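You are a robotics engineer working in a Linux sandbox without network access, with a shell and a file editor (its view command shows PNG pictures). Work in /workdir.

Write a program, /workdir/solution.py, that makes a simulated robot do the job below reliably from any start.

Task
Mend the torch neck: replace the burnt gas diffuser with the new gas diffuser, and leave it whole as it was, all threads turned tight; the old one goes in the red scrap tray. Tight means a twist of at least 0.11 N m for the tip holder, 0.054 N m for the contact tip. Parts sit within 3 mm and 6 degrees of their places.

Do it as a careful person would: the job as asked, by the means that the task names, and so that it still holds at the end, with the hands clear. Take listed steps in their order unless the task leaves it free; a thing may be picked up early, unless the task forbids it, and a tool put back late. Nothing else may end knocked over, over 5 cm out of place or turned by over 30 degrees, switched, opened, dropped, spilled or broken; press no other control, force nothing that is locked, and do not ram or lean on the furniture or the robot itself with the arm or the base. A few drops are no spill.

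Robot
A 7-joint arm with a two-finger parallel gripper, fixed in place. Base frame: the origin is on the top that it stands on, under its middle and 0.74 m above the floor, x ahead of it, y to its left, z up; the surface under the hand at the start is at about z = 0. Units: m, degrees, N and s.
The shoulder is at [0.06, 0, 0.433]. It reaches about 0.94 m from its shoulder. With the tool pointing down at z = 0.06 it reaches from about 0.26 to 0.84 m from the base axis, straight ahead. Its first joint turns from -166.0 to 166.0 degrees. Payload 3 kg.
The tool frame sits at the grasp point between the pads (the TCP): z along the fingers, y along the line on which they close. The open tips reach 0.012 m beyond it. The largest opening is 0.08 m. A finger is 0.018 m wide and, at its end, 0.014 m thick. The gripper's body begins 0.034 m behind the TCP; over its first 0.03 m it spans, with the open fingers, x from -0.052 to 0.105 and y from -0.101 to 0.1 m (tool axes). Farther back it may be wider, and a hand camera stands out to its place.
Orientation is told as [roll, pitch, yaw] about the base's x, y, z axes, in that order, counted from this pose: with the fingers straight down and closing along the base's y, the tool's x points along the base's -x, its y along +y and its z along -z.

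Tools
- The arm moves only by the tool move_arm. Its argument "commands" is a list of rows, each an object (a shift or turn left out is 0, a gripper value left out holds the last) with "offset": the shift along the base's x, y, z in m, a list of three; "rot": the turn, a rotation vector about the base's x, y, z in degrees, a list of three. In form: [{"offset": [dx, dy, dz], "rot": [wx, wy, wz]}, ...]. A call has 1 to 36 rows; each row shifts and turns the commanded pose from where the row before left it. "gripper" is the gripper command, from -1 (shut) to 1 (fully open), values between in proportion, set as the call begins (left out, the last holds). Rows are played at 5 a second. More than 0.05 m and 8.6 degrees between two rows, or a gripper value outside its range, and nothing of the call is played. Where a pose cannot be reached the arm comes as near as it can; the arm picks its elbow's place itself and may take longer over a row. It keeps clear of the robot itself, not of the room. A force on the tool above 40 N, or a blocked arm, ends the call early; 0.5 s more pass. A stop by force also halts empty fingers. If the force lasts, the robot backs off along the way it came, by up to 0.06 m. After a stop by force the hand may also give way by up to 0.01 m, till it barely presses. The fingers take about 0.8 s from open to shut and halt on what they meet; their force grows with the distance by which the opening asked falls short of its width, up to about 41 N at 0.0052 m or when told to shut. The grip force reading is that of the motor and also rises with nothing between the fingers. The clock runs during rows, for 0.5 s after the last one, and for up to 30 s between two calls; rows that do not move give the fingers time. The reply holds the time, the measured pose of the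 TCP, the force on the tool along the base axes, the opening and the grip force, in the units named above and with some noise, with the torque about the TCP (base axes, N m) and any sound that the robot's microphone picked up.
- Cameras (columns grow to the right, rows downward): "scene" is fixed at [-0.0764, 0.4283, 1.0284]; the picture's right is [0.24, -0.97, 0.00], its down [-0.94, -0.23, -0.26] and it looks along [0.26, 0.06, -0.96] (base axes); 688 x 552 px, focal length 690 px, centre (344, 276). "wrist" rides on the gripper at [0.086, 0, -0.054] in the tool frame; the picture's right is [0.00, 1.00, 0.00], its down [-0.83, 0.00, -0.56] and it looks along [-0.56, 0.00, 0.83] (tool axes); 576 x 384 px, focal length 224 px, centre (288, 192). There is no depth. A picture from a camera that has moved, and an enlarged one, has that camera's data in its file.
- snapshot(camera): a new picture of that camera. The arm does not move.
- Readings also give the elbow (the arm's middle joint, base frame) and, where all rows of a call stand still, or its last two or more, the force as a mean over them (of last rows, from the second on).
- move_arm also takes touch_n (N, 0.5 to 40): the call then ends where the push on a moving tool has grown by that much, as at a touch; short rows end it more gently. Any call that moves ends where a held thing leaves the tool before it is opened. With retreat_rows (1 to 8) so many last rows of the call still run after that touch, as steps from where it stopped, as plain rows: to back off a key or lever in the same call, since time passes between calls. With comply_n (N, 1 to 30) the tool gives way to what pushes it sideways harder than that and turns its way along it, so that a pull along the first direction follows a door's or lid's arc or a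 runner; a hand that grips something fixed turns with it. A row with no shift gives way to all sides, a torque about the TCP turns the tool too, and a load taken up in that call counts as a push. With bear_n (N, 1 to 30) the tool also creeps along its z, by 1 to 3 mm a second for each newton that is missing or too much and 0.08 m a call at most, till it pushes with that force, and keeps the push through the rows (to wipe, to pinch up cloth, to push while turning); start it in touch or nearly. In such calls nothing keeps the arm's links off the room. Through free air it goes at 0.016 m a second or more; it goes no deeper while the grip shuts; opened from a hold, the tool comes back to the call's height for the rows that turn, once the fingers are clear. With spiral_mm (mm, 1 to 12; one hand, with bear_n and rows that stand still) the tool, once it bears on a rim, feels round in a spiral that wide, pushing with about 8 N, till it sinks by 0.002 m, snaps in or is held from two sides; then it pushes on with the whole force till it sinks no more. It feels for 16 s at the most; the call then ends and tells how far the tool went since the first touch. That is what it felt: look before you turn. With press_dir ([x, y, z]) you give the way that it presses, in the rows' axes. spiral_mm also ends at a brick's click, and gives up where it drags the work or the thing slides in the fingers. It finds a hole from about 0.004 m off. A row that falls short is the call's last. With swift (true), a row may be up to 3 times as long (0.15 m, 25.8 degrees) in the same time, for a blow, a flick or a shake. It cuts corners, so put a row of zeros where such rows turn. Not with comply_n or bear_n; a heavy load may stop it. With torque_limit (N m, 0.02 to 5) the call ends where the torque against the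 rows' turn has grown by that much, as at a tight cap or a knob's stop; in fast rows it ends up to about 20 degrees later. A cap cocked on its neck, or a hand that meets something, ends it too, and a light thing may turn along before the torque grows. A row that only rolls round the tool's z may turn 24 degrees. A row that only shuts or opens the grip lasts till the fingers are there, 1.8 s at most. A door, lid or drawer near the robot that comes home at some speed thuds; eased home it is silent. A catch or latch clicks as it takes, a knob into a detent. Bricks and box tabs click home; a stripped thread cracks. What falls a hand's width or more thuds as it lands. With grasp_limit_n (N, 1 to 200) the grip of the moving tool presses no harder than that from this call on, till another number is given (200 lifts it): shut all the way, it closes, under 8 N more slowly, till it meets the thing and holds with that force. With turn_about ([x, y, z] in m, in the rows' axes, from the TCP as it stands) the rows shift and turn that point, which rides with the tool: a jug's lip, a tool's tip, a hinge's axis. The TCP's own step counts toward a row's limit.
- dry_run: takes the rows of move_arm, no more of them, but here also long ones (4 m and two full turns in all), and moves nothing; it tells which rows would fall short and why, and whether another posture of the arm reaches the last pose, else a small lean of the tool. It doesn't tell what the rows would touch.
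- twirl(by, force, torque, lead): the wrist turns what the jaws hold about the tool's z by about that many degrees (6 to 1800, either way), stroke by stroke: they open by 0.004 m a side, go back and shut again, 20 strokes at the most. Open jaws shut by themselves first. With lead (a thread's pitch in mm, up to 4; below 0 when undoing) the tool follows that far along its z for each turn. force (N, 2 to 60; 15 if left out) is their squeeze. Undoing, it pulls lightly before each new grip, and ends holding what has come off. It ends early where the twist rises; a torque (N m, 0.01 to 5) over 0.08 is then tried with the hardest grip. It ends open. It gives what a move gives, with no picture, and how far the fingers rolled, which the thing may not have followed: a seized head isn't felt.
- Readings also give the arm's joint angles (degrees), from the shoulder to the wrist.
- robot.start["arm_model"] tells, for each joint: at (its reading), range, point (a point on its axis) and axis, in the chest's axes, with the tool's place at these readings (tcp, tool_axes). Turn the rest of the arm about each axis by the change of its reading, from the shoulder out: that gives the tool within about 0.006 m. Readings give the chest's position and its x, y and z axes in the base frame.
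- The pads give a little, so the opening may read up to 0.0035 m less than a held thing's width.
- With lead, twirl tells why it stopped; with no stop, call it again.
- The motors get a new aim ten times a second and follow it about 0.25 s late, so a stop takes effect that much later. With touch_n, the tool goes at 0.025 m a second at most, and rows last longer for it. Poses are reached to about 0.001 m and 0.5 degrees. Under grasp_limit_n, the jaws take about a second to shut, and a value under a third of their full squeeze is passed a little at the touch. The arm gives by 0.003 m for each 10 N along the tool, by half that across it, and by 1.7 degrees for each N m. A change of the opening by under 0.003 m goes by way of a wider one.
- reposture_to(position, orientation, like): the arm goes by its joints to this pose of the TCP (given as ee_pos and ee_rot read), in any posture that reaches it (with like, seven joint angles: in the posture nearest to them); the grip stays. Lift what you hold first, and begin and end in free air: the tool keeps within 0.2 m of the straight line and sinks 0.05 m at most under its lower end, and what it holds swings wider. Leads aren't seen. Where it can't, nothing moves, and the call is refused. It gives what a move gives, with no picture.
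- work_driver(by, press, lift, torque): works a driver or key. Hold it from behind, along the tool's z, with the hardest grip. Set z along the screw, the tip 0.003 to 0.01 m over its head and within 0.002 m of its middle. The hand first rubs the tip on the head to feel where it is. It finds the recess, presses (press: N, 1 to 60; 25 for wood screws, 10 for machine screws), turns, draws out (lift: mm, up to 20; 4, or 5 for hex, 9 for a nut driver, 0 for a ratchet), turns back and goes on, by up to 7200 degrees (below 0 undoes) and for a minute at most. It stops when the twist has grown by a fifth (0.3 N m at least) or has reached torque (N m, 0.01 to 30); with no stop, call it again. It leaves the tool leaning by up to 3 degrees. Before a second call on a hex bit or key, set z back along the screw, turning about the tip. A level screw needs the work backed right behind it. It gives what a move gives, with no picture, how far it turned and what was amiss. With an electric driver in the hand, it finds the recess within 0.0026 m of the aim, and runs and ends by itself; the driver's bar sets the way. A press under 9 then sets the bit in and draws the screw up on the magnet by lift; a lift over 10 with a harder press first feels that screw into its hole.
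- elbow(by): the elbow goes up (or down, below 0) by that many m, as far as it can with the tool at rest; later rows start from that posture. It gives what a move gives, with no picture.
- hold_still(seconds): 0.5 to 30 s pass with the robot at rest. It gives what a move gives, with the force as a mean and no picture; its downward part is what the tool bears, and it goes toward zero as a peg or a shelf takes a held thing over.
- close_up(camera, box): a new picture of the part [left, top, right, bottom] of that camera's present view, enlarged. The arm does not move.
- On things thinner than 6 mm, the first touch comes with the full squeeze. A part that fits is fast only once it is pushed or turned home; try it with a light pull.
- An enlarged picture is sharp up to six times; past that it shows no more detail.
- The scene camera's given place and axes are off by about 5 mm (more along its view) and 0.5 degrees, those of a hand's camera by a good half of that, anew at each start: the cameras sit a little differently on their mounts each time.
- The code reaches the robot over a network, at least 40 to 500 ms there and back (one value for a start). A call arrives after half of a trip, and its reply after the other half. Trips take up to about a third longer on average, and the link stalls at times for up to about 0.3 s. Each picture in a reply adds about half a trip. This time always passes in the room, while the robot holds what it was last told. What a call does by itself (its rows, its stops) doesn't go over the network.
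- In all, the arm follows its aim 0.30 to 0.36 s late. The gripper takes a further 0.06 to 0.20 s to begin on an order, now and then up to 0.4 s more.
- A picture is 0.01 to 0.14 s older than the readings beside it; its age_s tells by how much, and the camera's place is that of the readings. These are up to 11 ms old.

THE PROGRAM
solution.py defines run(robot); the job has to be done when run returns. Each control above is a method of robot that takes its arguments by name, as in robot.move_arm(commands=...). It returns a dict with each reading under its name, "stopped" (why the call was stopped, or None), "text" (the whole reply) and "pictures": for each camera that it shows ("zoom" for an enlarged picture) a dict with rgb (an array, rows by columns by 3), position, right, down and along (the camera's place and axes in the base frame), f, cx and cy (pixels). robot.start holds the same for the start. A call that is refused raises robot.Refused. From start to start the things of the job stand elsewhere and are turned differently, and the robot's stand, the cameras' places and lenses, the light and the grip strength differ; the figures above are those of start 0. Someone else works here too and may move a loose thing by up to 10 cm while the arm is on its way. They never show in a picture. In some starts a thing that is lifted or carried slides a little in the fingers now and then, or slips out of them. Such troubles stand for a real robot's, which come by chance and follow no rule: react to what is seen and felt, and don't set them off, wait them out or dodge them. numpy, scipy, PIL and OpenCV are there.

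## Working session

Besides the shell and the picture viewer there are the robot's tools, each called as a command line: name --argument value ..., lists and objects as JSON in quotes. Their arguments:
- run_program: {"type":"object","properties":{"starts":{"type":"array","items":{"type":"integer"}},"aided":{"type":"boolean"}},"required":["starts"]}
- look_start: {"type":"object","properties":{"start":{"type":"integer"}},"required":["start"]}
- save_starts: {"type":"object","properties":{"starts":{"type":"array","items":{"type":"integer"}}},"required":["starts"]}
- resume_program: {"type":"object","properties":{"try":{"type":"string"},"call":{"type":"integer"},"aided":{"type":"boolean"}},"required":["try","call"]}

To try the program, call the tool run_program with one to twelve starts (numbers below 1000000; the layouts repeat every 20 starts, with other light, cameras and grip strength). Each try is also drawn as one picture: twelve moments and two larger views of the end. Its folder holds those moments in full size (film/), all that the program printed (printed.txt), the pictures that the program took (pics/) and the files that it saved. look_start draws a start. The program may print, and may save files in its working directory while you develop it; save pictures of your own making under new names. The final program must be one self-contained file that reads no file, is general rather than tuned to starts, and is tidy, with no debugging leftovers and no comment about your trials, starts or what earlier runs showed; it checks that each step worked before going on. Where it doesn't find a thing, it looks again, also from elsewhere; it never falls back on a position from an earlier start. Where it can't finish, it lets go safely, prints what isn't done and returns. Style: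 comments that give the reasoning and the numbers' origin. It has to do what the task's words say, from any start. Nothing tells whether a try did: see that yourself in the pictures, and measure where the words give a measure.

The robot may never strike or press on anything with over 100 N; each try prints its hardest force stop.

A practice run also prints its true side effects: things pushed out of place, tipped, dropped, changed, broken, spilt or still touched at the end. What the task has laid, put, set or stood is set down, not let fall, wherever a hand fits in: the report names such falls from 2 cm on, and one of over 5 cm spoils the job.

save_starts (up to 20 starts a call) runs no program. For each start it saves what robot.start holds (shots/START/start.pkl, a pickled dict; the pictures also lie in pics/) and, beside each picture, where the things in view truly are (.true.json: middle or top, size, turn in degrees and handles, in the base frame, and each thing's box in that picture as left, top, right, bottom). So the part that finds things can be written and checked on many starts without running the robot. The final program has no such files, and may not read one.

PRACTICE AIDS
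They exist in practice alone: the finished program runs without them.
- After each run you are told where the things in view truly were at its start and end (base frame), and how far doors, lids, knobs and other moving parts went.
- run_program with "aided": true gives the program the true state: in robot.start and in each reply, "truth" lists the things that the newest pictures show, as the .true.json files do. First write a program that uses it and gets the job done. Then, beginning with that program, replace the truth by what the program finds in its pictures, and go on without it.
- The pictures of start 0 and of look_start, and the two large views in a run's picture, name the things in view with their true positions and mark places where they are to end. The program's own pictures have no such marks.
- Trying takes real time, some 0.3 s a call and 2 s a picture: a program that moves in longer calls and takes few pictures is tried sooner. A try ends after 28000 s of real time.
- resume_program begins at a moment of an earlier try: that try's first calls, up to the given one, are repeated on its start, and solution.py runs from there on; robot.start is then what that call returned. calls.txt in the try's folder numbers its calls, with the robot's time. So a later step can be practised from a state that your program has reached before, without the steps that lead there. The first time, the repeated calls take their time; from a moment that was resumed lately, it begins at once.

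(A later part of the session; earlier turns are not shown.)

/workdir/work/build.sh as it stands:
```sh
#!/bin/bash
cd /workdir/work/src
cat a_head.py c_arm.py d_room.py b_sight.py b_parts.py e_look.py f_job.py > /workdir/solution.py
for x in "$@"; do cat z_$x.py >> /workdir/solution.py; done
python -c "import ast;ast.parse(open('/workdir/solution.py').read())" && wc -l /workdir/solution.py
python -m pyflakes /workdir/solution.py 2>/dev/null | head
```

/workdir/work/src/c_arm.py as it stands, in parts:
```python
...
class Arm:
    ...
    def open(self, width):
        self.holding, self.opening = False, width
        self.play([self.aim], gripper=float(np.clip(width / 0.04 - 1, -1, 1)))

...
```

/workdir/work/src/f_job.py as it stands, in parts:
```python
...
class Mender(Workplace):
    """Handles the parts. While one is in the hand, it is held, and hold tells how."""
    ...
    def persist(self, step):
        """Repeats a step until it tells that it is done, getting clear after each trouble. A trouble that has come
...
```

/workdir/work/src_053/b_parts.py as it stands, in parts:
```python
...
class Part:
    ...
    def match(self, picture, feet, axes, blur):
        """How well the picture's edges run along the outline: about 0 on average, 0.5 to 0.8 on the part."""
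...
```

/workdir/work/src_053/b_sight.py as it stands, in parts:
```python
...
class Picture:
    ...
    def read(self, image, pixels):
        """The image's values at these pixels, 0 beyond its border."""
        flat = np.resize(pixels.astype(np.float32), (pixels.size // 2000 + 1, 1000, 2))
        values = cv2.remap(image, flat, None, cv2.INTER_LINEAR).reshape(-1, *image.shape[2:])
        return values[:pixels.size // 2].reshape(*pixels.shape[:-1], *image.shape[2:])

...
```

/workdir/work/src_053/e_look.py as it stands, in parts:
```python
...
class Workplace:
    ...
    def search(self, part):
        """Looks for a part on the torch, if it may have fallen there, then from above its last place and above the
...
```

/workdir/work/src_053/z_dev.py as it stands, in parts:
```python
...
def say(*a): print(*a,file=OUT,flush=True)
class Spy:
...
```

```bash
cd /workdir/work && ./build.sh >/dev/null; cat > t_roll.py <<'EOF'
import re,glob,numpy as np,json
rows=[]
num=r'(-?[\d.]+(?:e-?\d+)?)'
for f in sorted(glob.glob('/workdir/runs/*/trace.txt')):
    run=f.split('/')[-2]; L=open(f).read().split('\n')
    torch=None; part=None; step=None
    for i,l in enumerate(L):
        m=re.match(r'\s+camera \[.*?\] \[\s*'+num+r'\s+'+num+r'\s+'+num,l)
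        if m: torch=np.array(m.groups(),float)
        m=re.match(r'\[\d+ t=.*?\] (park|scrap|thread_on|take_from_bench|take_from_torch):(.*)',l)
        if m: step,part=m.groups()
        if 'left the tool' in l and l.startswith('    !') and torch is not None:
            m=re.search(r'\} [\d.]+ \['+num+', '+num+', '+num+r'\] \['+num+', '+num,l)
            if not m: continue
            v=np.array(m.groups(),float); p=v[:3]; forced=any('FORCED' in x for x in L[max(i-4,0):i])
            end=None
            for k in L[i+1:i+14]:
                if re.match(r'\[\d+ t=.*?\] (take_from|shove|park)',k): break
                m=re.search(r'seen '+part+r' True \[\s*'+num+r'\s+'+num+r'\s+'+num,k)
                if m: end=np.array(m.groups(),float)
                m=re.search(r'seen '+part+r'.*\(\['+num+', '+num+', '+num+r'\], \d+\)',k)
                if m: end=np.array(m.groups(),float)
            if end is None: continue
            rows.append((run,part,step,forced,p,end,torch,v[4]))
import pickle; pickle.dump(rows,open('rolls.pkl','wb'))
for part in ['nozzle','tip holder','spatter ring','burnt diffuser','new diffuser']:
    for forced in (False,True):
        d=np.array([np.linalg.norm((r[5]-r[4])[:2]) if r[5][2]>-.1 else 9 for r in rows if r[1]==part and r[3]==forced])
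        print(part,'forced' if forced else 'natural',len(d),np.sort(d*100).round().astype(int).tolist())
print()
for r in rows:
    if r[1]=='nozzle' and not r[3]:
        c,s=np.cos(np.radians(r[6][2])),np.sin(np.radians(r[6][2])); M=np.array([[c,-s],[s,c]])
        print(r[0],r[2],((r[4][:2]-r[6][:2])@M).round(2),r[4][2].round(2),r[7],'->',((r[5][:2]-r[6][:2])@M).round(2),r[5][2].round(2))
EOF
python t_roll.py
```

```text
nozzle natural 27 [0, 0, 0, 0, 0, 1, 3, 4, 4, 5, 5, 5, 6, 6, 6, 7, 7, 7, 7, 8, 8, 8, 9, 14, 20, 21, 900]
nozzle forced 17 [2, 4, 5, 5, 6, 6, 6, 8, 8, 9, 9, 11, 12, 13, 15, 900, 900]
tip holder natural 13 [0, 0, 0, 0, 1, 2, 3, 4, 6, 12, 12, 13, 15]
tip holder forced 20 [1, 2, 2, 3, 4, 4, 4, 6, 6, 7, 7, 8, 8, 9, 9, 10, 10, 10, 12, 17]
spatter ring natural 13 [0, 1, 1, 1, 2, 2, 3, 3, 5, 5, 8, 8, 14]
spatter ring forced 24 [2, 2, 3, 3, 4, 4, 4, 4, 5, 5, 5, 5, 6, 6, 6, 7, 7, 8, 9, 9, 10, 10, 10, 11]
burnt diffuser natural 0 []
burnt diffuser forced 10 [2, 3, 6, 6, 8, 9, 10, 12, 21, 22]
new diffuser natural 0 []
new diffuser forced 19 [2, 4, 4, 5, 5, 5, 5, 5, 5, 5, 6, 6, 6, 6, 7, 14, 18, 19, 42]

030_start2 take_from_torch [ 0. -0.] 0.25 0.1 -> [0. 0.] 0.1
033_start1 park [0.   0.16] 0.22 -0.1 -> [-0.06  0.11] 0.01
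033_start17 park [-0.    0.16] 0.23 0.4 -> [-0.14  0.13] 0.01
033_start7 thread_on [0.   0.16] 0.3 0.3 -> [-0.05  0.16] 0.01
034_start3 park [ 0.04 -0.06] 0.25 -19.4 -> [ 0.08 -0.26] 0.01
035_start2 park [0.   0.16] 0.13 -40.1 -> [0.02 0.18] 0.0
035_start3 park [-0.    0.16] 0.11 -48.0 -> [0.04 0.13] 0.01
035_start3 park [0.06 0.11] 0.42 -9.6 -> [-0.01  0.16] 0.01
035_start9 take_from_bench [-0.17  0.04] 0.13 5.7 -> [-0.01  0.17] 0.01
038_start34 park [-0.    0.16] 0.11 -0.2 -> [0.   0.23] 0.01
038_start34 thread_on [-0.    0.16] 0.11 0.0 -> [-0.01  0.17] 0.0
047_start100 park [-0.    0.16] 0.16 -0.4 -> [0.05 0.2 ] 0.01
047_start103 thread_on [-0.01 -0.16] 0.29 -0.2 -> [ 0.04 -0.19] 0.01
048_start114 thread_on [0.   0.16] 0.26 -0.1 -> [0.04 0.1 ] 0.01
048_start120 park [0.   0.16] 0.23 0.3 -> [-0.06  0.13] 0.01
048_start120 take_from_bench [-0.09  0.12] 0.06 -24.9 -> [-0.05  0.11] 0.01
049_start124 take_from_bench [-0.08 -0.14] 0.11 -0.1 -> [-0.08 -0.14] 0.0
049_start127 park [0.   0.16] 0.11 0.4 -> [-0.05  0.22] 0.01
049_start132 thread_on [0.   0.07] 0.29 0.0 -> [0.89 0.82] -0.73
050_start146 thread_on [0.06 0.16] 0.12 0.0 -> [0.06 0.16] 0.0
053_start0 park [-0.    0.17] 0.14 54.8 -> [0.06 0.18] 0.01
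053_start13 park [0.   0.16] 0.12 -0.1 -> [0.04 0.2 ] 0.01
054_start1 thread_on [-0.    0.16] 0.3 -0.1 -> [-0.06  0.17] 0.01
054_start1 take_from_bench [-0.11  0.18] 0.05 40.1 -> [-0.09  0.15] 0.01
054_start11 take_from_bench [-0.    0.16] 0.11 0.0 -> [-0.    0.16] 0.0
054_start17 take_from_torch [-0. -0.] 0.24 -0.1 -> [0. 0.] 0.1
054_start2 park [0.   0.16] 0.23 -0.5 -> [-0.03  0.22] 0.01
```

```bash
cd /workdir/work && cat > src/z_nozzle.py <<'EOF'


def drop_(s,k):
    j=s.job; rows=k['commands']
    if not (j.held and len(k)==1 and np.linalg.norm(np.sum([r['offset'] for r in rows],axis=0)[:2])>.06): return None
    if s.tag.split(':')[0] not in ('park','thread_on'): return None
    i=int(DROPS.pop()*(len(rows)-3))
    if i: s._r.move_arm(commands=rows[:i])
    s._r.move_arm(commands=rows[i:i+4],gripper=float((j.held.width+.012)/.04-1))
    r=dict(s._r.move_arm(commands=[{}],gripper=-1.0)); r['stopped']='the held thing left the tool'; say('   FORCED DROP',i,len(rows),r['ee_pos']); s.drops=s.__dict__.get('drops',0)+1
    return r
Spy.drop=drop_
def run(robot):
    import io,contextlib
    spy=Spy(robot); J=Mender(spy); rng=np.random.default_rng(); out='all recovered'
    with contextlib.redirect_stdout(io.StringIO()) as text:
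        try:
            J.persist(J.survey); J.persist(partial(J.search,J.new))
            for k in range(10):
                DROPS[:]=[rng.uniform(0,1)]
                J.persist(partial(J.bring,J.nozzle,J.slip_on if k%2 else J.park))
        except Failure as f: out=f"LOST {f} {spy.T['gas nozzle']['centre']}"
    print('drops',spy.__dict__.get('drops',0),out,dict(Counter(l[14:50] for l in text.getvalue().split('\n') if l and 'slipped' not in l)))
EOF
./build.sh dev nozzle
```

```text
1873 /workdir/solution.py
```

run_program --starts '[0,1,2,3,4,5,6,7,8,9,10,11]' --aided true

```text
start 0: the program ran to its end; ended at 515 s after 341 calls; force stops 0; side effects: torch nozzle on the floor; picture: runs/058_start0/film.png
truly, at the start (base frame, m): new gas diffuser middle [0.211, 0.432, 0.022], turned -36.0 degrees; contact tip middle [0.19, 0.55, 0.161], turned -90.0 degrees; gas nozzle middle [0.19, 0.55, 0.133], turned -90.0 degrees; red scrap tray top [0.075, 0.715, 0.004], turned -106.0 degrees
truly, at the end (base frame, m): new gas diffuser middle [0.211, 0.432, 0.022], turned -36.0 degrees; spatter ring middle [0.19, 0.55, 0.121], turned -90.0 degrees; tip holder middle [0.19, 0.55, 0.138], turned -90.0 degrees; contact tip middle [0.19, 0.55, 0.161], turned -90.0 degrees; gas nozzle middle [-0.328, 0.621, -0.726], turned -52.0 degrees; burnt gas diffuser middle [0.19, 0.55, 0.108], turned -90.0 degrees; red scrap tray top [0.08, 0.733, 0.004], turned -114.0 degrees; leaflet middle [0.498, 0.609, 0.133], turned -70.0 degrees; scrap tray middle [0.08, 0.733, 0.015], turned -114.0 degrees
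drops 2 LOST the nozzle is not to be got back [-0.328, 0.621, -0.726] {}

start 1: the program ran to its end; ended at 1209 s after 733 calls; force stops 0; side effects: torch nozzle on the floor; torch nozzle was dropped, not set down; picture: runs/058_start1/film.png
truly, at the start (base frame, m): new gas diffuser middle [0.34, 0.217, 0.008], turned -54.0 degrees; contact tip middle [0.24, 0.5, 0.161], turned -90.0 degrees; gas nozzle middle [0.24, 0.5, 0.133], turned -90.0 degrees; red scrap tray top [0.162, 0.722, 0.004], turned -75.0 degrees
truly, at the end (base frame, m): new gas diffuser middle [0.34, 0.217, 0.008], turned -54.0 degrees; spatter ring middle [0.24, 0.5, 0.121], turned -90.0 degrees; tip holder middle [0.24, 0.5, 0.138], turned -90.0 degrees; contact tip middle [0.24, 0.5, 0.161], turned -90.0 degrees; gas nozzle middle [-0.454, 0.76, -0.726], turned -75.0 degrees; burnt gas diffuser middle [0.24, 0.5, 0.108], turned -90.0 degrees; red scrap tray top [0.226, 0.739, 0.004], turned -71.0 degrees; scrap tray middle [0.226, 0.739, 0.015], turned -71.0 degrees
drops 8 LOST the nozzle is not to be got back [-0.454, 0.76, -0.726] {'the nozzle has slid in the fingers.': 1}

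start 2: the program ran to its end; ended at 726 s after 462 calls; force stops 0; side effects: torch nozzle was dropped, not set down; picture: runs/058_start2/film.png
truly, at the start (base frame, m): new gas diffuser middle [0.817, 0.187, 0.022], turned -7.0 degrees; gas nozzle middle [0.55, 0.19, 0.133], turned 0.0 degrees; red scrap tray top [0.38, 0.278, 0.004], turned 39.0 degrees
truly, at the end (base frame, m): new gas diffuser middle [0.817, 0.187, 0.022], turned -7.0 degrees; spatter ring middle [0.55, 0.19, 0.121], turned 0.0 degrees; tip holder middle [0.55, 0.19, 0.138], turned 0.0 degrees; contact tip middle [0.55, 0.19, 0.161], turned 0.0 degrees; gas nozzle middle [0.548, 0.028, 0.049], turned 24.0 degrees; burnt gas diffuser middle [0.55, 0.19, 0.108], turned 0.0 degrees; scrap tray middle [0.38, 0.278, 0.015], turned 39.0 degrees
drops 7 LOST the hand cannot get up [0.548, 0.028, 0.049] {'the arm fell short.': 2, 'the hand cannot get up.': 4}

start 3: the program ran to its end; ended at 937 s after 577 calls; force stops 0; side effects: torch nozzle was dropped, not set down; picture: runs/058_start3/film.png
truly, at the start (base frame, m): new gas diffuser middle [0.26, 0.357, 0.008], turned -111.0 degrees; contact tip middle [0.19, 0.45, 0.161], turned -90.0 degrees; gas nozzle middle [0.19, 0.45, 0.133], turned -90.0 degrees; red scrap tray top [0.249, 0.681, 0.004], turned -55.0 degrees
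truly, at the end (base frame, m): new gas diffuser middle [0.26, 0.357, 0.008], turned -111.0 degrees; spatter ring middle [0.19, 0.45, 0.121], turned -90.0 degrees; tip holder middle [0.19, 0.45, 0.138], turned -90.0 degrees; contact tip middle [0.19, 0.45, 0.161], turned -90.0 degrees; gas nozzle middle [-0.03, 0.415, 0.014], turned 156.0 degrees; burnt gas diffuser middle [0.19, 0.45, 0.108], turned -90.0 degrees; red scrap tray top [0.249, 0.681, 0.004], turned -55.0 degrees; scrap tray middle [0.249, 0.681, 0.015], turned -55.0 degrees
drops 8 LOST it slipped out of the fingers [-0.03, 0.415, 0.014] {'the arm fell short.': 1, 'the nozzle is not where it was.': 1}

start 4: the program ran to its end; ended at 867 s after 776 calls; force stops 0; side effects: torch nozzle is still touched; torch nozzle was dropped, not set down; picture: runs/058_start4/film.png
truly, at the start (base frame, m): new gas diffuser middle [0.184, 0.366, 0.008], turned -53.0 degrees; contact tip middle [0.24, 0.5, 0.161], turned -90.0 degrees; gas nozzle middle [0.24, 0.5, 0.133], turned -90.0 degrees; red scrap tray top [0.138, 0.629, 0.004], turned -97.0 degrees
truly, at the end (base frame, m): new gas diffuser middle [0.184, 0.366, 0.008], turned -53.0 degrees; gas nozzle middle [0.069, 0.455, 0.097], turned -178.0 degrees; scrap tray middle [0.143, 0.659, 0.015], turned -98.0 degrees
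drops 6 LOST the hand cannot get up [0.069, 0.455, 0.097] {'the nozzle is not where it was.': 2, 'the arm fell short.': 1, 'the hand cannot get up.': 4}

start 5: the program ran to its end; ended at 899 s after 732 calls; force stops 0; side effects: torch nozzle is still touched; torch nozzle was dropped, not set down; picture: runs/058_start5/film.png
truly, at the start (base frame, m): new gas diffuser middle [0.347, 0.147, 0.008], turned -20.0 degrees; contact tip middle [0.24, 0.4, 0.161], turned -90.0 degrees; gas nozzle middle [0.24, 0.4, 0.133], turned -90.0 degrees; red scrap tray top [0.15, 0.565, 0.004], turned -119.0 degrees; scrap tray middle [0.15, 0.565, 0.015], turned -119.0 degrees
truly, at the end (base frame, m): new gas diffuser middle [0.347, 0.147, 0.008], turned -20.0 degrees; spatter ring middle [0.24, 0.4, 0.121], turned -90.0 degrees; tip holder middle [0.24, 0.4, 0.138], turned -90.0 degrees; contact tip middle [0.24, 0.4, 0.161], turned -90.0 degrees; gas nozzle middle [0.081, 0.422, 0.102], turned -109.0 degrees; burnt gas diffuser middle [0.24, 0.4, 0.108], turned -90.0 degrees; red scrap tray top [0.154, 0.571, 0.004], turned -115.0 degrees; scrap tray middle [0.154, 0.571, 0.015], turned -115.0 degrees; leaflet middle [0.448, 0.533, 0.133], turned -94.0 degrees
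drops 9 LOST the hand cannot get up [0.081, 0.422, 0.102] {'the arm fell short.': 2, 'the hand cannot get up.': 4}

start 6: the program ran to its end; ended at 798 s after 705 calls; force stops 0; side effects: torch nozzle is still touched; torch nozzle was dropped, not set down; picture: runs/058_start6/film.png
truly, at the start (base frame, m): new gas diffuser middle [0.098, 0.32, 0.008], turned 176.0 degrees; gas nozzle middle [0.19, 0.4, 0.133], turned -90.0 degrees; red scrap tray top [0.226, 0.663, 0.004], turned -91.0 degrees; scrap tray middle [0.226, 0.663, 0.015], turned -91.0 degrees
truly, at the end (base frame, m): new gas diffuser middle [0.098, 0.32, 0.008], turned 176.0 degrees; spatter ring middle [0.19, 0.4, 0.121], turned -90.0 degrees; tip holder middle [0.19, 0.4, 0.138], turned -90.0 degrees; contact tip middle [0.19, 0.4, 0.161], turned -90.0 degrees; gas nozzle middle [0.027, 0.448, 0.114], turned 135.0 degrees; burnt gas diffuser middle [0.19, 0.4, 0.108], turned -90.0 degrees; red scrap tray top [0.226, 0.663, 0.004], turned -91.0 degrees; scrap tray middle [0.226, 0.663, 0.015], turned -91.0 degrees; leaflet middle [0.409, 0.531, 0.133], turned -96.0 degrees
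drops 5 LOST the hand cannot get up [0.027, 0.448, 0.115] {'the nozzle is not where it was.': 3, 'the arm fell short.': 1, 'the hand cannot get up.': 4}

start 7: the program ran to its end; ended at 1016 s after 541 calls; force stops 0; side effects: torch nozzle was dropped, not set down; picture: runs/058_start7/film.png
truly, at the start (base frame, m): new gas diffuser middle [0.311, 0.308, 0.008], turned -133.0 degrees; contact tip middle [0.24, 0.5, 0.161], turned -90.0 degrees; gas nozzle middle [0.24, 0.5, 0.133], turned -90.0 degrees; red scrap tray top [0.198, 0.765, 0.004], turned -73.0 degrees; leaflet middle [0.459, 0.561, 0.133], turned -96.0 degrees
truly, at the end (base frame, m): new gas diffuser middle [0.311, 0.308, 0.008], turned -133.0 degrees; contact tip middle [0.24, 0.5, 0.161], turned -90.0 degrees; gas nozzle middle [0.24, 0.5, 0.133], turned -72.0 degrees; red scrap tray top [0.198, 0.765, 0.004], turned -73.0 degrees; leaflet middle [0.459, 0.561, 0.133], turned -96.0 degrees; scrap tray middle [0.198, 0.765, 0.015], turned -73.0 degrees
drops 10 all recovered {}

start 8: the program ran to its end; ended at 1530 s after 844 calls; force stops 0; side effects: torch nozzle was dropped, not set down; picture: runs/058_start8/film.png
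truly, at the start (base frame, m): new gas diffuser middle [0.0, 0.455, 0.008], turned 132.0 degrees; contact tip middle [0.09, 0.55, 0.161], turned -90.0 degrees; gas nozzle middle [0.09, 0.55, 0.133], turned -90.0 degrees; red scrap tray top [-0.007, 0.809, 0.004], turned -73.0 degrees
truly, at the end (base frame, m): new gas diffuser middle [0.0, 0.455, 0.008], turned 132.0 degrees; contact tip middle [0.09, 0.55, 0.161], turned -90.0 degrees; gas nozzle middle [0.091, 0.551, 0.133], turned 94.0 degrees; red scrap tray top [-0.007, 0.809, 0.004], turned -73.0 degrees; leaflet middle [0.374, 0.494, 0.133], turned -110.0 degrees; scrap tray middle [-0.007, 0.809, 0.015], turned -73.0 degrees
drops 10 all recovered {'the arm fell short.': 3}

start 9: the program ran to its end; ended at 265 s after 475 calls; force stops 0; side effects: torch nozzle is still touched; picture: runs/058_start9/film.png
truly, at the start (base frame, m): new gas diffuser middle [0.103, -0.236, 0.008], turned -95.0 degrees; contact tip middle [0.5, -0.24, 0.161], turned 180.0 degrees; gas nozzle middle [0.5, -0.24, 0.133], turned 180.0 degrees; red scrap tray top [0.755, -0.219, 0.004], turned -170.0 degrees
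truly, at the end (base frame, m): new gas diffuser middle [0.103, -0.236, 0.008], turned -95.0 degrees; gas nozzle middle [0.467, -0.065, 0.113], turned 135.0 degrees; red scrap tray top [0.755, -0.219, 0.004], turned -170.0 degrees; scrap tray middle [0.755, -0.219, 0.015], turned -170.0 degrees
drops 2 LOST the hand cannot get up [0.467, -0.065, 0.113] {'the arm fell short.': 1, 'the hand cannot get up.': 4}

start 10: the program ran to its end; ended at 460 s after 330 calls; force stops 0; side effects: torch nozzle on the floor; picture: runs/058_start10/film.png
truly, at the start (base frame, m): new gas diffuser middle [0.804, 0.232, 0.022], turned -51.0 degrees; gas nozzle middle [0.5, 0.24, 0.133], turned 0.0 degrees; red scrap tray top [0.24, 0.282, 0.004], turned -13.0 degrees
truly, at the end (base frame, m): new gas diffuser middle [0.804, 0.232, 0.022], turned -51.0 degrees; spatter ring middle [0.5, 0.24, 0.121], turned 0.0 degrees; tip holder middle [0.5, 0.24, 0.138], turned 0.0 degrees; contact tip middle [0.5, 0.24, 0.161], turned 0.0 degrees; burnt gas diffuser middle [0.5, 0.24, 0.108], turned 0.0 degrees; red scrap tray top [0.24, 0.282, 0.004], turned -13.0 degrees; leaflet middle [0.567, 0.482, 0.133], turned -7.0 degrees
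drops 1 LOST the nozzle is not to be got back [0.525, -0.394, -0.726] {}

start 11: the program ran to its end; ended at 563 s after 619 calls; force stops 0; side effects: torch nozzle is still touched; torch nozzle was dropped, not set down; picture: runs/058_start11/film.png
truly, at the start (base frame, m): new gas diffuser middle [0.204, 0.309, 0.022], turned 162.0 degrees; contact tip middle [0.19, 0.45, 0.161], turned -90.0 degrees; gas nozzle middle [0.19, 0.45, 0.133], turned -90.0 degrees; red scrap tray top [0.17, 0.692, 0.004], turned -81.0 degrees
truly, at the end (base frame, m): new gas diffuser middle [0.204, 0.309, 0.022], turned 162.0 degrees; gas nozzle middle [0.045, 0.42, 0.115], turned 171.0 degrees; red scrap tray top [0.17, 0.692, 0.004], turned -81.0 degrees; scrap tray middle [0.17, 0.692, 0.015], turned -81.0 degrees; leaflet middle [0.461, 0.557, 0.133], turned -97.0 degrees
drops 4 LOST the hand cannot get up [0.045, 0.42, 0.115] {'the arm fell short.': 1, 'the hand cannot get up.': 4}
```

```bash
cd /workdir && for s in 9 11 4 2; do echo "=== $s"; grep -n "" runs/058_start$s/trace.txt | grep -B7 -A7 "arm fell short" | tail -15 | cut -c1-420; tail -8 runs/058_start$s/joints.txt; done
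```

```text
=== 9
36:     seen nozzle True [ 0.5041 -0.0853  0.0133] [-0.9006  0.4347  0.    ] err [ 1.4 -2.2 -0.7] S21 L52 tw34 b100? S17 L31 S14 L88 tw44 b217 ([0.459, -0.062, 0.014], 90)
37:[107 t=157.4 pic41] take_from_bench:nozzle
38:     seen nozzle True [ 0.5013 -0.0825  0.0133] [-0.9008  0.4342  0.    ] err [-1.4  0.6 -0.7] S15 L79 tw43 b207 ([0.459, -0.062, 0.014], 90)
39:     grip [0.4403, -0.0532, 0.0172] [0.0, 39.8, 154.4]
40:[118 t=184.2 pic43] park:nozzle
41:     elbow [-19.0, 33.4, 12.8, 152.1, -157.4, 47.0, -7.1]
42:    ! 122 move_arm {} 190.6 [0.4571, -0.0609, 0.1319] [-0.1, -5.0, 154.6] F [-0.5, 0.6, -1.7] Tz -0.01 w 0.0258   ['out of reach, approached as far as the arm can: row 3 (row 3: joint 5, 6 at its end (1 is at the shoulder); short by 0.01 m and 8.0 degrees)']
43:   TROUBLE in park the arm fell short []
44:    ! 123 dry_run {} None None None F None Tz 0 w None   ['would fall short: row 2, 4 (row 2: joint 5, 6 at its end (1 is at the shoulder); short by 0.01 m and 0.0 degrees; another posture of the arm reaches the last pose)']
45:[123 t=190.6 pic43] park:nozzle
46:    ! 124 dry_run {} None None None F None Tz 0 w None   ['would fall short: row 2, 5, 6, 7, 8, 9, 10, 12 (row 2: joint 5, 6 at its end (1 is at the shoulder); short by 0.015 m and 1.0 degrees; another posture of the arm reaches the last pose)']
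47:    ! 125 dry_run {} None None None F None Tz 0 w None   ['would fall short: row 3, 4, 5, 6, 7 (row 3: joint 5, 6 at its end (1 is at the shoulder); short by 0.003 m and 6.0 degrees; another posture of the arm reaches the last pose)']
48:    ! 126 dry_run {} None None None F None Tz 0 w None   ['would fall short: row 3, 4, 5, 6, 7, 8 (row 3: joint 5, 6 at its end (1 is at the shoulder); short by 0.008 m and 7.0 degrees; another posture of the arm reaches the last pose)']
49:    ! 127 dry_run {} None None None F None Tz 0 w None   ['would fall short: row 3, 4, 5, 6, 8, 27 (row 3: joint 5, 6 at its end (1 is at the shoulder); short by 0.003 m and 4.0 degrees; no clear posture reaches the last pose from here; it does with the tool turned by [-10.0, 1.0, -12.0] ']
50:    ! 128 dry_run {} None None None F None Tz 0 w None   ['would fall short: row 3, 4, 5, 6, 7, 8, 9 (row 3: joint 5, 6 at its end (1 is at the shoulder); short by 0.007 m and 7.0 degrees; another posture of the arm reaches the last pose)']
[0.4201, -0.0431, 0.0434] [0.0, 39.8, 154.4] [-29.0, 36.6, 19.4, 150.9, -157.7, 48.9, -13.0]
[0.4403, -0.0532, 0.0172] [0.0, 39.8, 154.4] [-29.8, 42.6, 18.2, 145.1, -159.4, 49.0, -14.6]
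[0.4403, -0.0531, 0.0172] [0.0, 39.8, 154.4] [-29.8, 42.6, 18.2, 145.1, -159.4, 49.0, -14.6]
[0.4403, -0.0531, 0.0172] [0.0, 39.8, 154.4] [-29.8, 42.6, 18.2, 145.1, -159.4, 49.0, -14.6]
[0.4147, -0.0404, 0.0511] [0.0, 39.7, 154.4] [-29.7, 35.0, 20.4, 152.5, -157.1, 48.7, -13.2]
[0.415, -0.0405, 0.0514] [-0.1, 40.1, 154.4] [-19.0, 33.4, 12.8, 152.1, -157.4, 47.0, -7.1]
[0.4442, -0.0548, 0.1315] [0.0, 9.9, 154.5] [16.2, 28.4, -34.9, 140.4, -111.7, -14.9, -54.8]
[0.4571, -0.0609, 0.1319] [-0.1, -5.0, 154.6] [-0.9, 37.8, -12.3, 116.0, -163.5, -32.8, 0.1]
=== 11
98:     seen nozzle False [0.1663 0.4501 0.225 ]  err None 0.13 0.22 ([0.072, 0.407, 0.014], 90)
99:     seen nozzle True [0.0976 0.4482 0.0133] [-0.4993 -0.8664  0.    ] err [ 1.4 -0.8 -0.7] S28 L46 tw35 b60? S21 L37 S17 L39 S30 L40 tw34 b60? S31 L43 S12 L91 tw43 b183 ([0.072, 0.407, 0.014], 90)
100:[257 t=441.6 pic71] take_from_bench:nozzle
101:     seen nozzle True [0.096  0.4486 0.0133] [-0.5   -0.866  0.   ] err [-0.2 -0.4 -0.7] S18 L77 tw43 b203 ([0.072, 0.407, 0.014], 90)
102:     grip [0.0608, 0.3905, 0.0163] [0.0, 40.4, -119.9]
103:[268 t=472.4 pic73] park:nozzle
104:    ! 271 move_arm {} 477.4 [0.0386, 0.409, 0.1312] [-0.2, -5.0, -119.8] F [0.0, 0.1, -1.3] Tz 0.0 w 0.0268   ['out of reach, approached as far as the arm can: row 3 (row 3: joint 5, 6 at its end (1 is at the shoulder); short by 0.008 m and 7.0 degrees)']
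105:   TROUBLE in park the arm fell short []
106:    ! 272 dry_run {} None None None F None Tz 0 w None   ['would fall short: row 2, 4 (row 2: joint 5, 6 at its end (1 is at the shoulder); short by 0.01 m and 0.0 degrees; another posture of the arm reaches the last pose)']
107:[272 t=477.4 pic73] park:nozzle
108:    ! 273 dry_run {} None None None F None Tz 0 w None   ['would fall short: row 3, 4, 5, 6, 7, 8, 9, 10 (row 3: joint 5, 6 at its end (1 is at the shoulder); short by 0.006 m and 7.0 degrees; another posture of the arm reaches the last pose)']
109:    ! 274 dry_run {} None None None F None Tz 0 w None   ['would fall short: row 2, 5, 6, 7, 9 (row 2: joint 5, 6 at its end (1 is at the shoulder); short by 0.015 m and 1.0 degrees; another posture of the arm reaches the last pose)']
110:    ! 275 dry_run {} None None None F None Tz 0 w None   ['would fall short: row 2, 5, 6, 7, 29, 30 (row 2: joint 5, 6 at its end (1 is at the shoulder); short by 0.015 m and 1.0 degrees; no clear posture reaches the last pose from here; it does with the tool turned by [-9.0, -9.0, -8.0] ']
111:    ! 276 dry_run {} None None None F None Tz 0 w None   ['would fall short: row 3, 4, 5, 6, 7, 8 (row 3: joint 5, 6 at its end (1 is at the shoulder); short by 0.006 m and 7.0 degrees; another posture of the arm reaches the last pose)']
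112:    ! 277 dry_run {} None None None F None Tz 0 w None   ['would fall short: row 2, 4, 5, 7 (row 2: joint 5, 6 at its end (1 is at the shoulder); short by 0.012 m and 1.0 degrees; another posture of the arm reaches the last pose)']
[0.049, 0.3642, 0.0516] [0.0, 40.4, -119.9] [126.6, 36.8, -21.5, 146.5, -145.2, 32.8, 17.4]
[0.0503, 0.3697, 0.0433] [0.0, 40.4, -119.9] [125.6, 38.6, -20.8, 144.9, -145.6, 33.0, 17.9]
[0.0608, 0.3905, 0.0163] [0.0, 40.4, -119.9] [122.8, 44.7, -19.9, 138.9, -148.1, 32.8, 19.9]
[0.0608, 0.3905, 0.0163] [0.0, 40.1, -119.9] [122.6, 44.7, -19.9, 138.9, -148.2, 32.5, 19.9]
[0.0608, 0.3905, 0.0163] [0.0, 40.1, -119.9] [122.6, 44.7, -19.9, 138.8, -148.2, 32.4, 19.9]
[0.048, 0.365, 0.0504] [0.0, 40.1, -119.9] [125.7, 36.9, -20.9, 146.2, -145.1, 32.6, 16.9]
[0.0418, 0.3949, 0.1326] [0.1, 10.2, -119.7] [118.6, 31.0, -30.8, 131.3, -142.1, -16.0, -3.7]
[0.0386, 0.409, 0.1312] [-0.2, -5.0, -119.8] [98.2, 38.3, -10.3, 114.8, -163.1, -32.9, 15.0]
=== 4
183:    ! 434 dry_run {} None None None F None Tz 0 w None   ['would fall short: row 14 (row 14: joint 5 at its end (1 is at the shoulder); short by 0.021 m and 0.0 degrees; no clear posture reaches the last pose from here; it does with the tool turned by [2.0, 11.0, 10.0] degrees about the b']
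184:    ! 435 dry_run {} None None None F None Tz 0 w None   ['would fall short: row 13 (row 13: joint 5 at its end (1 is at the shoulder); short by 0.004 m and 0.0 degrees; no clear posture reaches the last pose from here; it does with the tool turned by [2.0, 11.0, 10.0] degrees about the b']
185:     seen nozzle True [0.0781 0.4862 0.0133] [-0.188  -0.9822  0.    ] err [-0.  -2.4 -0.7] S14 L75 tw45 b232 ([0.069, 0.441, 0.014], 90)
186:     grip [0.0655, 0.42, 0.0162] [0.2, 34.8, -100.7]
187:[445 t=792.8 pic117] park:nozzle
188:     elbow [75.1, 34.1, 12.0, 143.8, -163.5, 33.4, -13.0]
189:    ! 449 move_arm {} 799.0 [0.0683, 0.4397, 0.1122] [0.0, -2.7, -92.2] F [0.0, 1.3, -1.7] Tz 0.01 w 0.0266   ['out of reach, approached as far as the arm can: row 2 (row 2: joint 5, 6 at its end (1 is at the shoulder); short by 0.01 m and 8.0 degrees)']
190:   TROUBLE in park the arm fell short []
191:    ! 450 dry_run {} None None None F None Tz 0 w None   ['would fall short: row 2, 4 (row 2: joint 5, 6 at its end (1 is at the shoulder); short by 0.01 m and 0.0 degrees; another posture of the arm reaches the last pose)']
192:[450 t=799.0 pic117] park:nozzle
193:    ! 451 dry_run {} None None None F None Tz 0 w None   ['would fall short: row 1, 2, 3, 4, 5, 6, 7, 8, 9, 10, 11, 12, 13, 14, 15, 16, 17, 18, 25, 26, 27, 28, 29, 30 (row 1: joint 5, 6 at its end (1 is at the shoulder); short by 0.011 m and 0.0 degrees; no clear posture reaches the last ']
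194:    ! 452 dry_run {} None None None F None Tz 0 w None   ['would fall short: row 1, 3, 4, 5, 6, 7, 8, 9, 10, 11 (row 1: joint 5, 6 at its end (1 is at the shoulder); short by 0.011 m and 0.0 degrees; another posture of the arm reaches the last pose)']
195:    ! 453 dry_run {} None None None F None Tz 0 w None   ['would fall short: row 1, 2, 3, 4, 5, 6, 7, 8, 9, 10, 11, 12, 13, 14, 15, 24, 25, 26, 27, 28, 29, 30 (row 1: joint 5, 6 at its end (1 is at the shoulder); short by 0.011 m and 0.0 degrees; another posture of the arm reaches the las']
196:    ! 454 dry_run {} None None None F None Tz 0 w None   ['would fall short: row 1, 2, 3, 4, 5, 6, 7, 8, 9, 10, 11, 12, 13, 14, 30 (row 1: joint 5, 6 at its end (1 is at the shoulder); short by 0.011 m and 0.0 degrees; no clear posture reaches the last pose from here; it does with the too']
197:    ! 455 dry_run {} None None None F None Tz 0 w None   ['would fall short: row 1, 2, 3, 4, 5, 6, 7, 8, 9, 10, 11, 12, 27, 28, 29, 30 (row 1: joint 5, 6 at its end (1 is at the shoulder); short by 0.011 m and 0.0 degrees; no clear posture reaches the last pose from here; it does with the']
[0.0621, 0.3998, 0.0456] [0.2, 34.8, -100.7] [44.8, 43.5, 33.3, 144.2, -158.9, 40.0, -36.5]
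[0.0655, 0.42, 0.0162] [0.2, 34.8, -100.7] [46.7, 49.8, 30.9, 138.1, -160.1, 40.3, -38.0]
[0.0656, 0.42, 0.0162] [0.2, 34.8, -100.7] [46.7, 49.8, 30.9, 138.1, -160.1, 40.3, -38.0]
[0.0656, 0.4199, 0.0162] [0.2, 34.8, -100.7] [46.7, 49.8, 30.9, 138.1, -160.1, 40.3, -38.0]
[0.0606, 0.3942, 0.0531] [0.2, 34.7, -100.7] [44.3, 41.8, 34.1, 145.7, -158.5, 39.8, -36.2]
[0.0605, 0.3943, 0.0534] [0.2, 34.7, -100.7] [75.1, 34.1, 12.0, 143.8, -163.5, 33.4, -13.0]
[0.0666, 0.431, 0.1135] [0.1, 5.0, -94.2] [106.2, 38.7, -25.1, 120.3, -139.5, -23.8, -36.4]
[0.0683, 0.4397, 0.1122] [0.0, -2.7, -92.2] [97.8, 43.5, -12.8, 108.0, -163.6, -33.0, -13.6]
=== 2
158:    ! 371 dry_run {} None None None F None Tz 0 w None   ['would fall short: row 3, 4, 5, 6, 9, 10 (row 3: joint 6 at its end (1 is at the shoulder); short by 0.008 m and 3.0 degrees; another posture of the arm reaches the last pose)']
159:     hold 0.62 slide 1.9 swing -1
160:    ! 375 move_arm {'touch_n': 3} 685.3 [0.5469, 0.0249, 0.0698] [-0.3, -49.8, 69.1] F [0.3, -0.9, -0.1] Tz -0.02 w 0.026 stopped in row 24: the force on the tool changed by as much as was ask  []
161:     seen nozzle True [0.547  0.0273 0.    ]  err [-1.  -0.7 -0.5] S47 tw14 b93 L21 
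162:[379 t=688.5 pic89] take_from_bench:nozzle
163:     elbow [-53.0, 37.0, 44.3, 135.7, 68.1, 26.8, -149.8]
164:    ! 384 move_arm {} 699.4 [0.5458, 0.0295, 0.1404] [0.3, -3.9, -5.0] F [-1.2, 0.4, -0.1] Tz -0.01 w 0.038   ['out of reach, approached as far as the arm can: row 4 (row 4: joint 5, 6 at its end (1 is at the shoulder); short by 0.002 m and 7.0 degrees)']
165:   TROUBLE in take_from_bench the arm fell short []
166:    ! 386 dry_run {} None None None F None Tz 0 w None   ['would fall short: row 2, 4, 6 (row 2: joint 5, 6 at its end (1 is at the shoulder); short by 0.01 m and 0.0 degrees; another posture of the arm reaches the last pose)']
167:[386 t=700.5 pic89] take_from_bench:nozzle
168:[387 t=702.3 pic89] straighten
169:    ! 388 dry_run {} None None None F None Tz 0 w None   ['would fall short: row 3, 4, 5, 6, 7, 8, 9, 10 (row 3: joint 5, 6 at its end (1 is at the shoulder); short by 0.026 m and 1.0 degrees; another posture of the arm reaches the last pose)']
170:    ! 389 dry_run {} None None None F None Tz 0 w None   ['would fall short: row 3, 4, 5, 6, 7, 8, 9, 10 (row 3: joint 5, 6 at its end (1 is at the shoulder); short by 0.026 m and 1.0 degrees; another posture of the arm reaches the last pose)']
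171:    ! 390 dry_run {} None None None F None Tz 0 w None   ['would fall short: row 3, 4, 5, 6, 7, 8, 9, 10 (row 3: joint 5, 6 at its end (1 is at the shoulder); short by 0.026 m and 5.0 degrees; another posture of the arm reaches the last pose)']
172:    ! 391 dry_run {} None None None F None Tz 0 w None   ['would fall short: row 3, 4, 5, 6, 7, 8, 9, 10 (row 3: joint 5, 6 at its end (1 is at the shoulder); short by 0.026 m and 5.0 degrees; another posture of the arm reaches the last pose)']
[0.5459, 0.0293, 0.1405] [0.3, -3.9, -4.9] [-5.3, 41.6, 13.1, 104.0, 163.0, -32.3, -156.6]
[0.5459, 0.0293, 0.1405] [0.3, -3.9, -4.9] [-5.3, 41.6, 13.1, 104.0, 163.0, -32.3, -156.6]
[0.5459, 0.0293, 0.1405] [0.3, -3.9, -4.9] [-5.3, 41.6, 13.1, 104.0, 163.0, -32.3, -156.6]
[0.5465, 0.0291, 0.1406] [0.3, -3.9, -4.9] [-5.3, 41.7, 13.2, 103.8, 163.0, -32.4, -156.6]
[0.5465, 0.029, 0.1406] [0.3, -3.9, -5.0] [-5.3, 41.7, 13.2, 103.8, 163.0, -32.4, -156.6]
[0.5465, 0.0291, 0.1405] [0.3, -3.9, -5.0] [-5.3, 41.7, 13.2, 103.8, 163.0, -32.4, -156.6]
[0.5465, 0.0291, 0.1405] [0.3, -3.9, -5.0] [-5.3, 41.7, 13.2, 103.8, 163.0, -32.4, -156.6]
[0.5465, 0.0291, 0.1405] [0.3, -3.9, -5.0] [-5.3, 41.7, 13.2, 103.8, 163.0, -32.4, -156.6]
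```

```bash
cd /workdir && cat runs/051_start153/printed.txt; grep -n "" runs/051_start153/trace.txt | grep -B8 -A8 -E "block|TROUBLE in park" | cut -c1-330 | head -70; diff work/src_051/c_arm.py work/src/c_arm.py
```

```text
Trying again: it slipped out of the fingers.
Trying again: stopped in row 20: the arm was blocked (forearm on something outside); the commanded pose is now the measured one.
Trying again: the tip holder has slid in the fingers.
The torch is mended and the burnt diffuser is scrapped.
13:    ! 49 move_arm {'touch_n': 3} 75.1 [0.5495, 0.3699, 0.0689] [-0.1, -0.1, 149.7] F [0.0, -0.8, -2.3] Tz 0.02 w 0.0266 stopped in row 25: the force on the tool changed by as much as was ask  []
14:     seen nozzle True [0.5508 0.371  0.    ]  err [-0.2  1.  -0.5] S77 tw24 b100 L34 
15:[53 t=78.1 pic21] take_from_torch:tip holder
16:[59 t=93.5 pic21] unscrew:tip holder
17:    ! 93 move_arm {'gripper': -1.0, 'grasp_limit_n': 200} 168.1 [0.5486, 0.2107, 0.1575] [0.2, 0.0, -29.8] F [0.2, -1.5, 0.6] Tz -0.02 w 0.0149 stopped in row 1: the force on the tool passed its limit at 40 N (the   []
18:[99 t=178.1 pic21] park:tip holder
19:     elbow [-4.2, 21.4, 26.3, 129.9, -18.1, 32.2, -173.8]
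20:    ! 102 move_arm {} 182.3 [0.4624, 0.1476, 0.2113] [0.1, 0.1, -149.6] F [-0.6, -0.9, -0.1] Tz -0.01 w 0.0 stopped in row 10: the held thing left the tool; the commanded pose is thud []
21:   TROUBLE in park it slipped out of the fingers []
22:[106 t=189.8 pic21] search:tip holder
23:   MOVED tip holder [0.55, 0.21, 0.138] [0.479, 0.201, 0.009] 95 192.3
24:     seen tip holder False [0.4615 0.147  0.1842]  err None 0.32 0.24 ([0.479, 0.201, 0.009], 95)
25:     seen tip holder True [0.4822 0.19   0.0086] [-0.1502  0.9887  0.    ] err [ 1.3  1.8 -0.4] S33 L40 S35 L42 S31 L33 S37 L45 tw42 b68? S37 L41 S39 L41 S37 L46 tw40 b70? S32 L38 S32 L72 tw63 b149 ([0.479, 0.201, 0.009], 95)
26:[126 t=200.7 pic35] shove:tip holder
27:[133 t=226.8 pic35] search:tip holder
28:     seen tip holder True [0.4692 0.2554 0.0086] [-0.1399  0.9902  0.    ] err [ 0.4  0.3 -0.4] S32 L67 tw58 b213 ([0.467, 0.268, 0.009], 95)
29:[137 t=230.4 pic37] take_from_bench:tip holder
30:     seen tip holder True [0.4688 0.2573 0.0086] [-0.1467  0.9892  0.    ] err [-0.1  2.1 -0.4] S29 L73 tw59 b132 ([0.467, 0.268, 0.009], 95)
31:     grip [0.4641, 0.2981, 0.0164] [0.0, 50.1, 129.9]
32:     inhand tip holder [ 5.1 -1.1  4.8] tilt 95 w 0.0101 252.4
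33:[148 t=252.4 pic39] park:tip holder
34:    ! 150 move_arm {} 258.1 [0.4179, 0.1007, 0.0965] [-0.2, -39.2, 129.9] F [0.2, -0.4, 0.2] Tz -0.02 w 0.0101 stopped in row 20: the arm was blocked (forearm on something outside);  []
35:   TROUBLE in park stopped in row 20: the arm was blocked (forearm on something outside); the commanded pose is now the measured one []
36:[152 t=260.1 pic39] park:tip holder
37:     elbow [-26.6, 23.9, 29.3, 143.7, 28.3, 43.8, -152.2]
38:     hold 0.62 slide 8.7 swing 5
39:   TROUBLE in check_hold the tip holder has slid in the fingers []
40:   TROUBLE in park the tip holder has slid in the fingers []
41:   SLID tip holder [ 2.5 -0.1 -3.4] tilt 6 w 0.0101 267.4
42:[158 t=267.4 pic40] park:tip holder
43:     hold 0.68 slide 1.9 swing 6
44:    ! 162 move_arm {'touch_n': 3} 277.8 [0.4108, 0.1021, 0.0497] [0.1, -34.4, 90.0] F [0.1, 0.8, 0.6] Tz -0.01 w 0.0101 stopped in row 26: the force on the tool changed by as much as was ask  []
45:     seen tip holder True [0.4117 0.1058 0.    ]  err [-0.3  1.8  0. ] S66 tw26 b92 L38 
46:[166 t=280.6 pic43] take_from_torch:spatter ring
47:     elbow [-12.5, 25.7, 20.8, 148.8, 83.7, 25.6, -166.1]
48:     grip [0.5501, 0.2107, 0.1308] [0.1, 0.0, 90.1]
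14c14
< # The thinnest thing gripped reads 0.01 m, so jaws that read less than this are empty.
---
> # The thinnest thing gripped reads 0.008 m, so jaws that read less than this are empty.
161,163c161,168
<         """Plays a path through free air. The tool then rests within some 0.5 mm of its command, on either side:
<         the mean of these misses is the error of the account."""
<         self.play(path + path[-1:])
---
>         """Plays a path through free air, seeing to the elbow after each 35 degrees of lean, which swing it up to
>         0.08 m aside. The tool then rests within some 0.5 mm of its command, on either side: the mean of these misses
>         is the error of the account."""
>         pitch = self.aim.pitch
>         for number, leg in groupby(path + path[-1:], lambda pose: abs(pose.pitch - pitch) // 35):
>             if number:
>                 self.raise_elbow()
>             self.play(list(leg))
```

```bash
cd /workdir && grep -l "arm fell short" runs/*/printed.txt runs/*/trace.txt | cut -d/ -f2 | sort -u | tr '\n' ' '; echo; grep -l "cannot get up" runs/*/printed.txt runs/*/trace.txt | cut -d/ -f2 | sort -u | tr '\n' ' '; echo; grep -h -o -E "stopped in row [0-9]+: .{0,50}" runs/0[345]*/trace.txt | sed 's/row [0-9]*//' | sort | uniq -c | sort -rn
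```

```text
031_start2 033_start1 034_start16 035_start17 035_start9 036_start9 054_start2 058_start11 058_start2 058_start3 058_start4 058_start5 058_start6 058_start8 058_start9 
058_start11 058_start2 058_start4 058_start5 058_start6 058_start9 
   1818 stopped in : the force on the tool changed by as much as was as
    538 stopped in : the torque grew by the amount asked; the commanded
    123 stopped in : it sank and bears again, or is held from two sides
     72 stopped in : the held thing left the tool; the commanded pose i
     53 stopped in : the force on the tool passed its limit at 40 N (th
      5 stopped in : the arm was blocked (hand on something outside); t
      5 stopped in : the arm was blocked (forearm on something outside)
      4 stopped in : the force on the tool passed its limit at 44 N (th
      1 stopped in : the force on the tool passed its limit at 72 N (th
      1 stopped in : the force on the tool passed its limit at 62 N (th
      1 stopped in : the force on the tool passed its limit at 46 N (th
      1 stopped in : the force on the tool passed its limit at 43 N (th
      1 stopped in : the force on the tool passed its limit at 42 N (th
```

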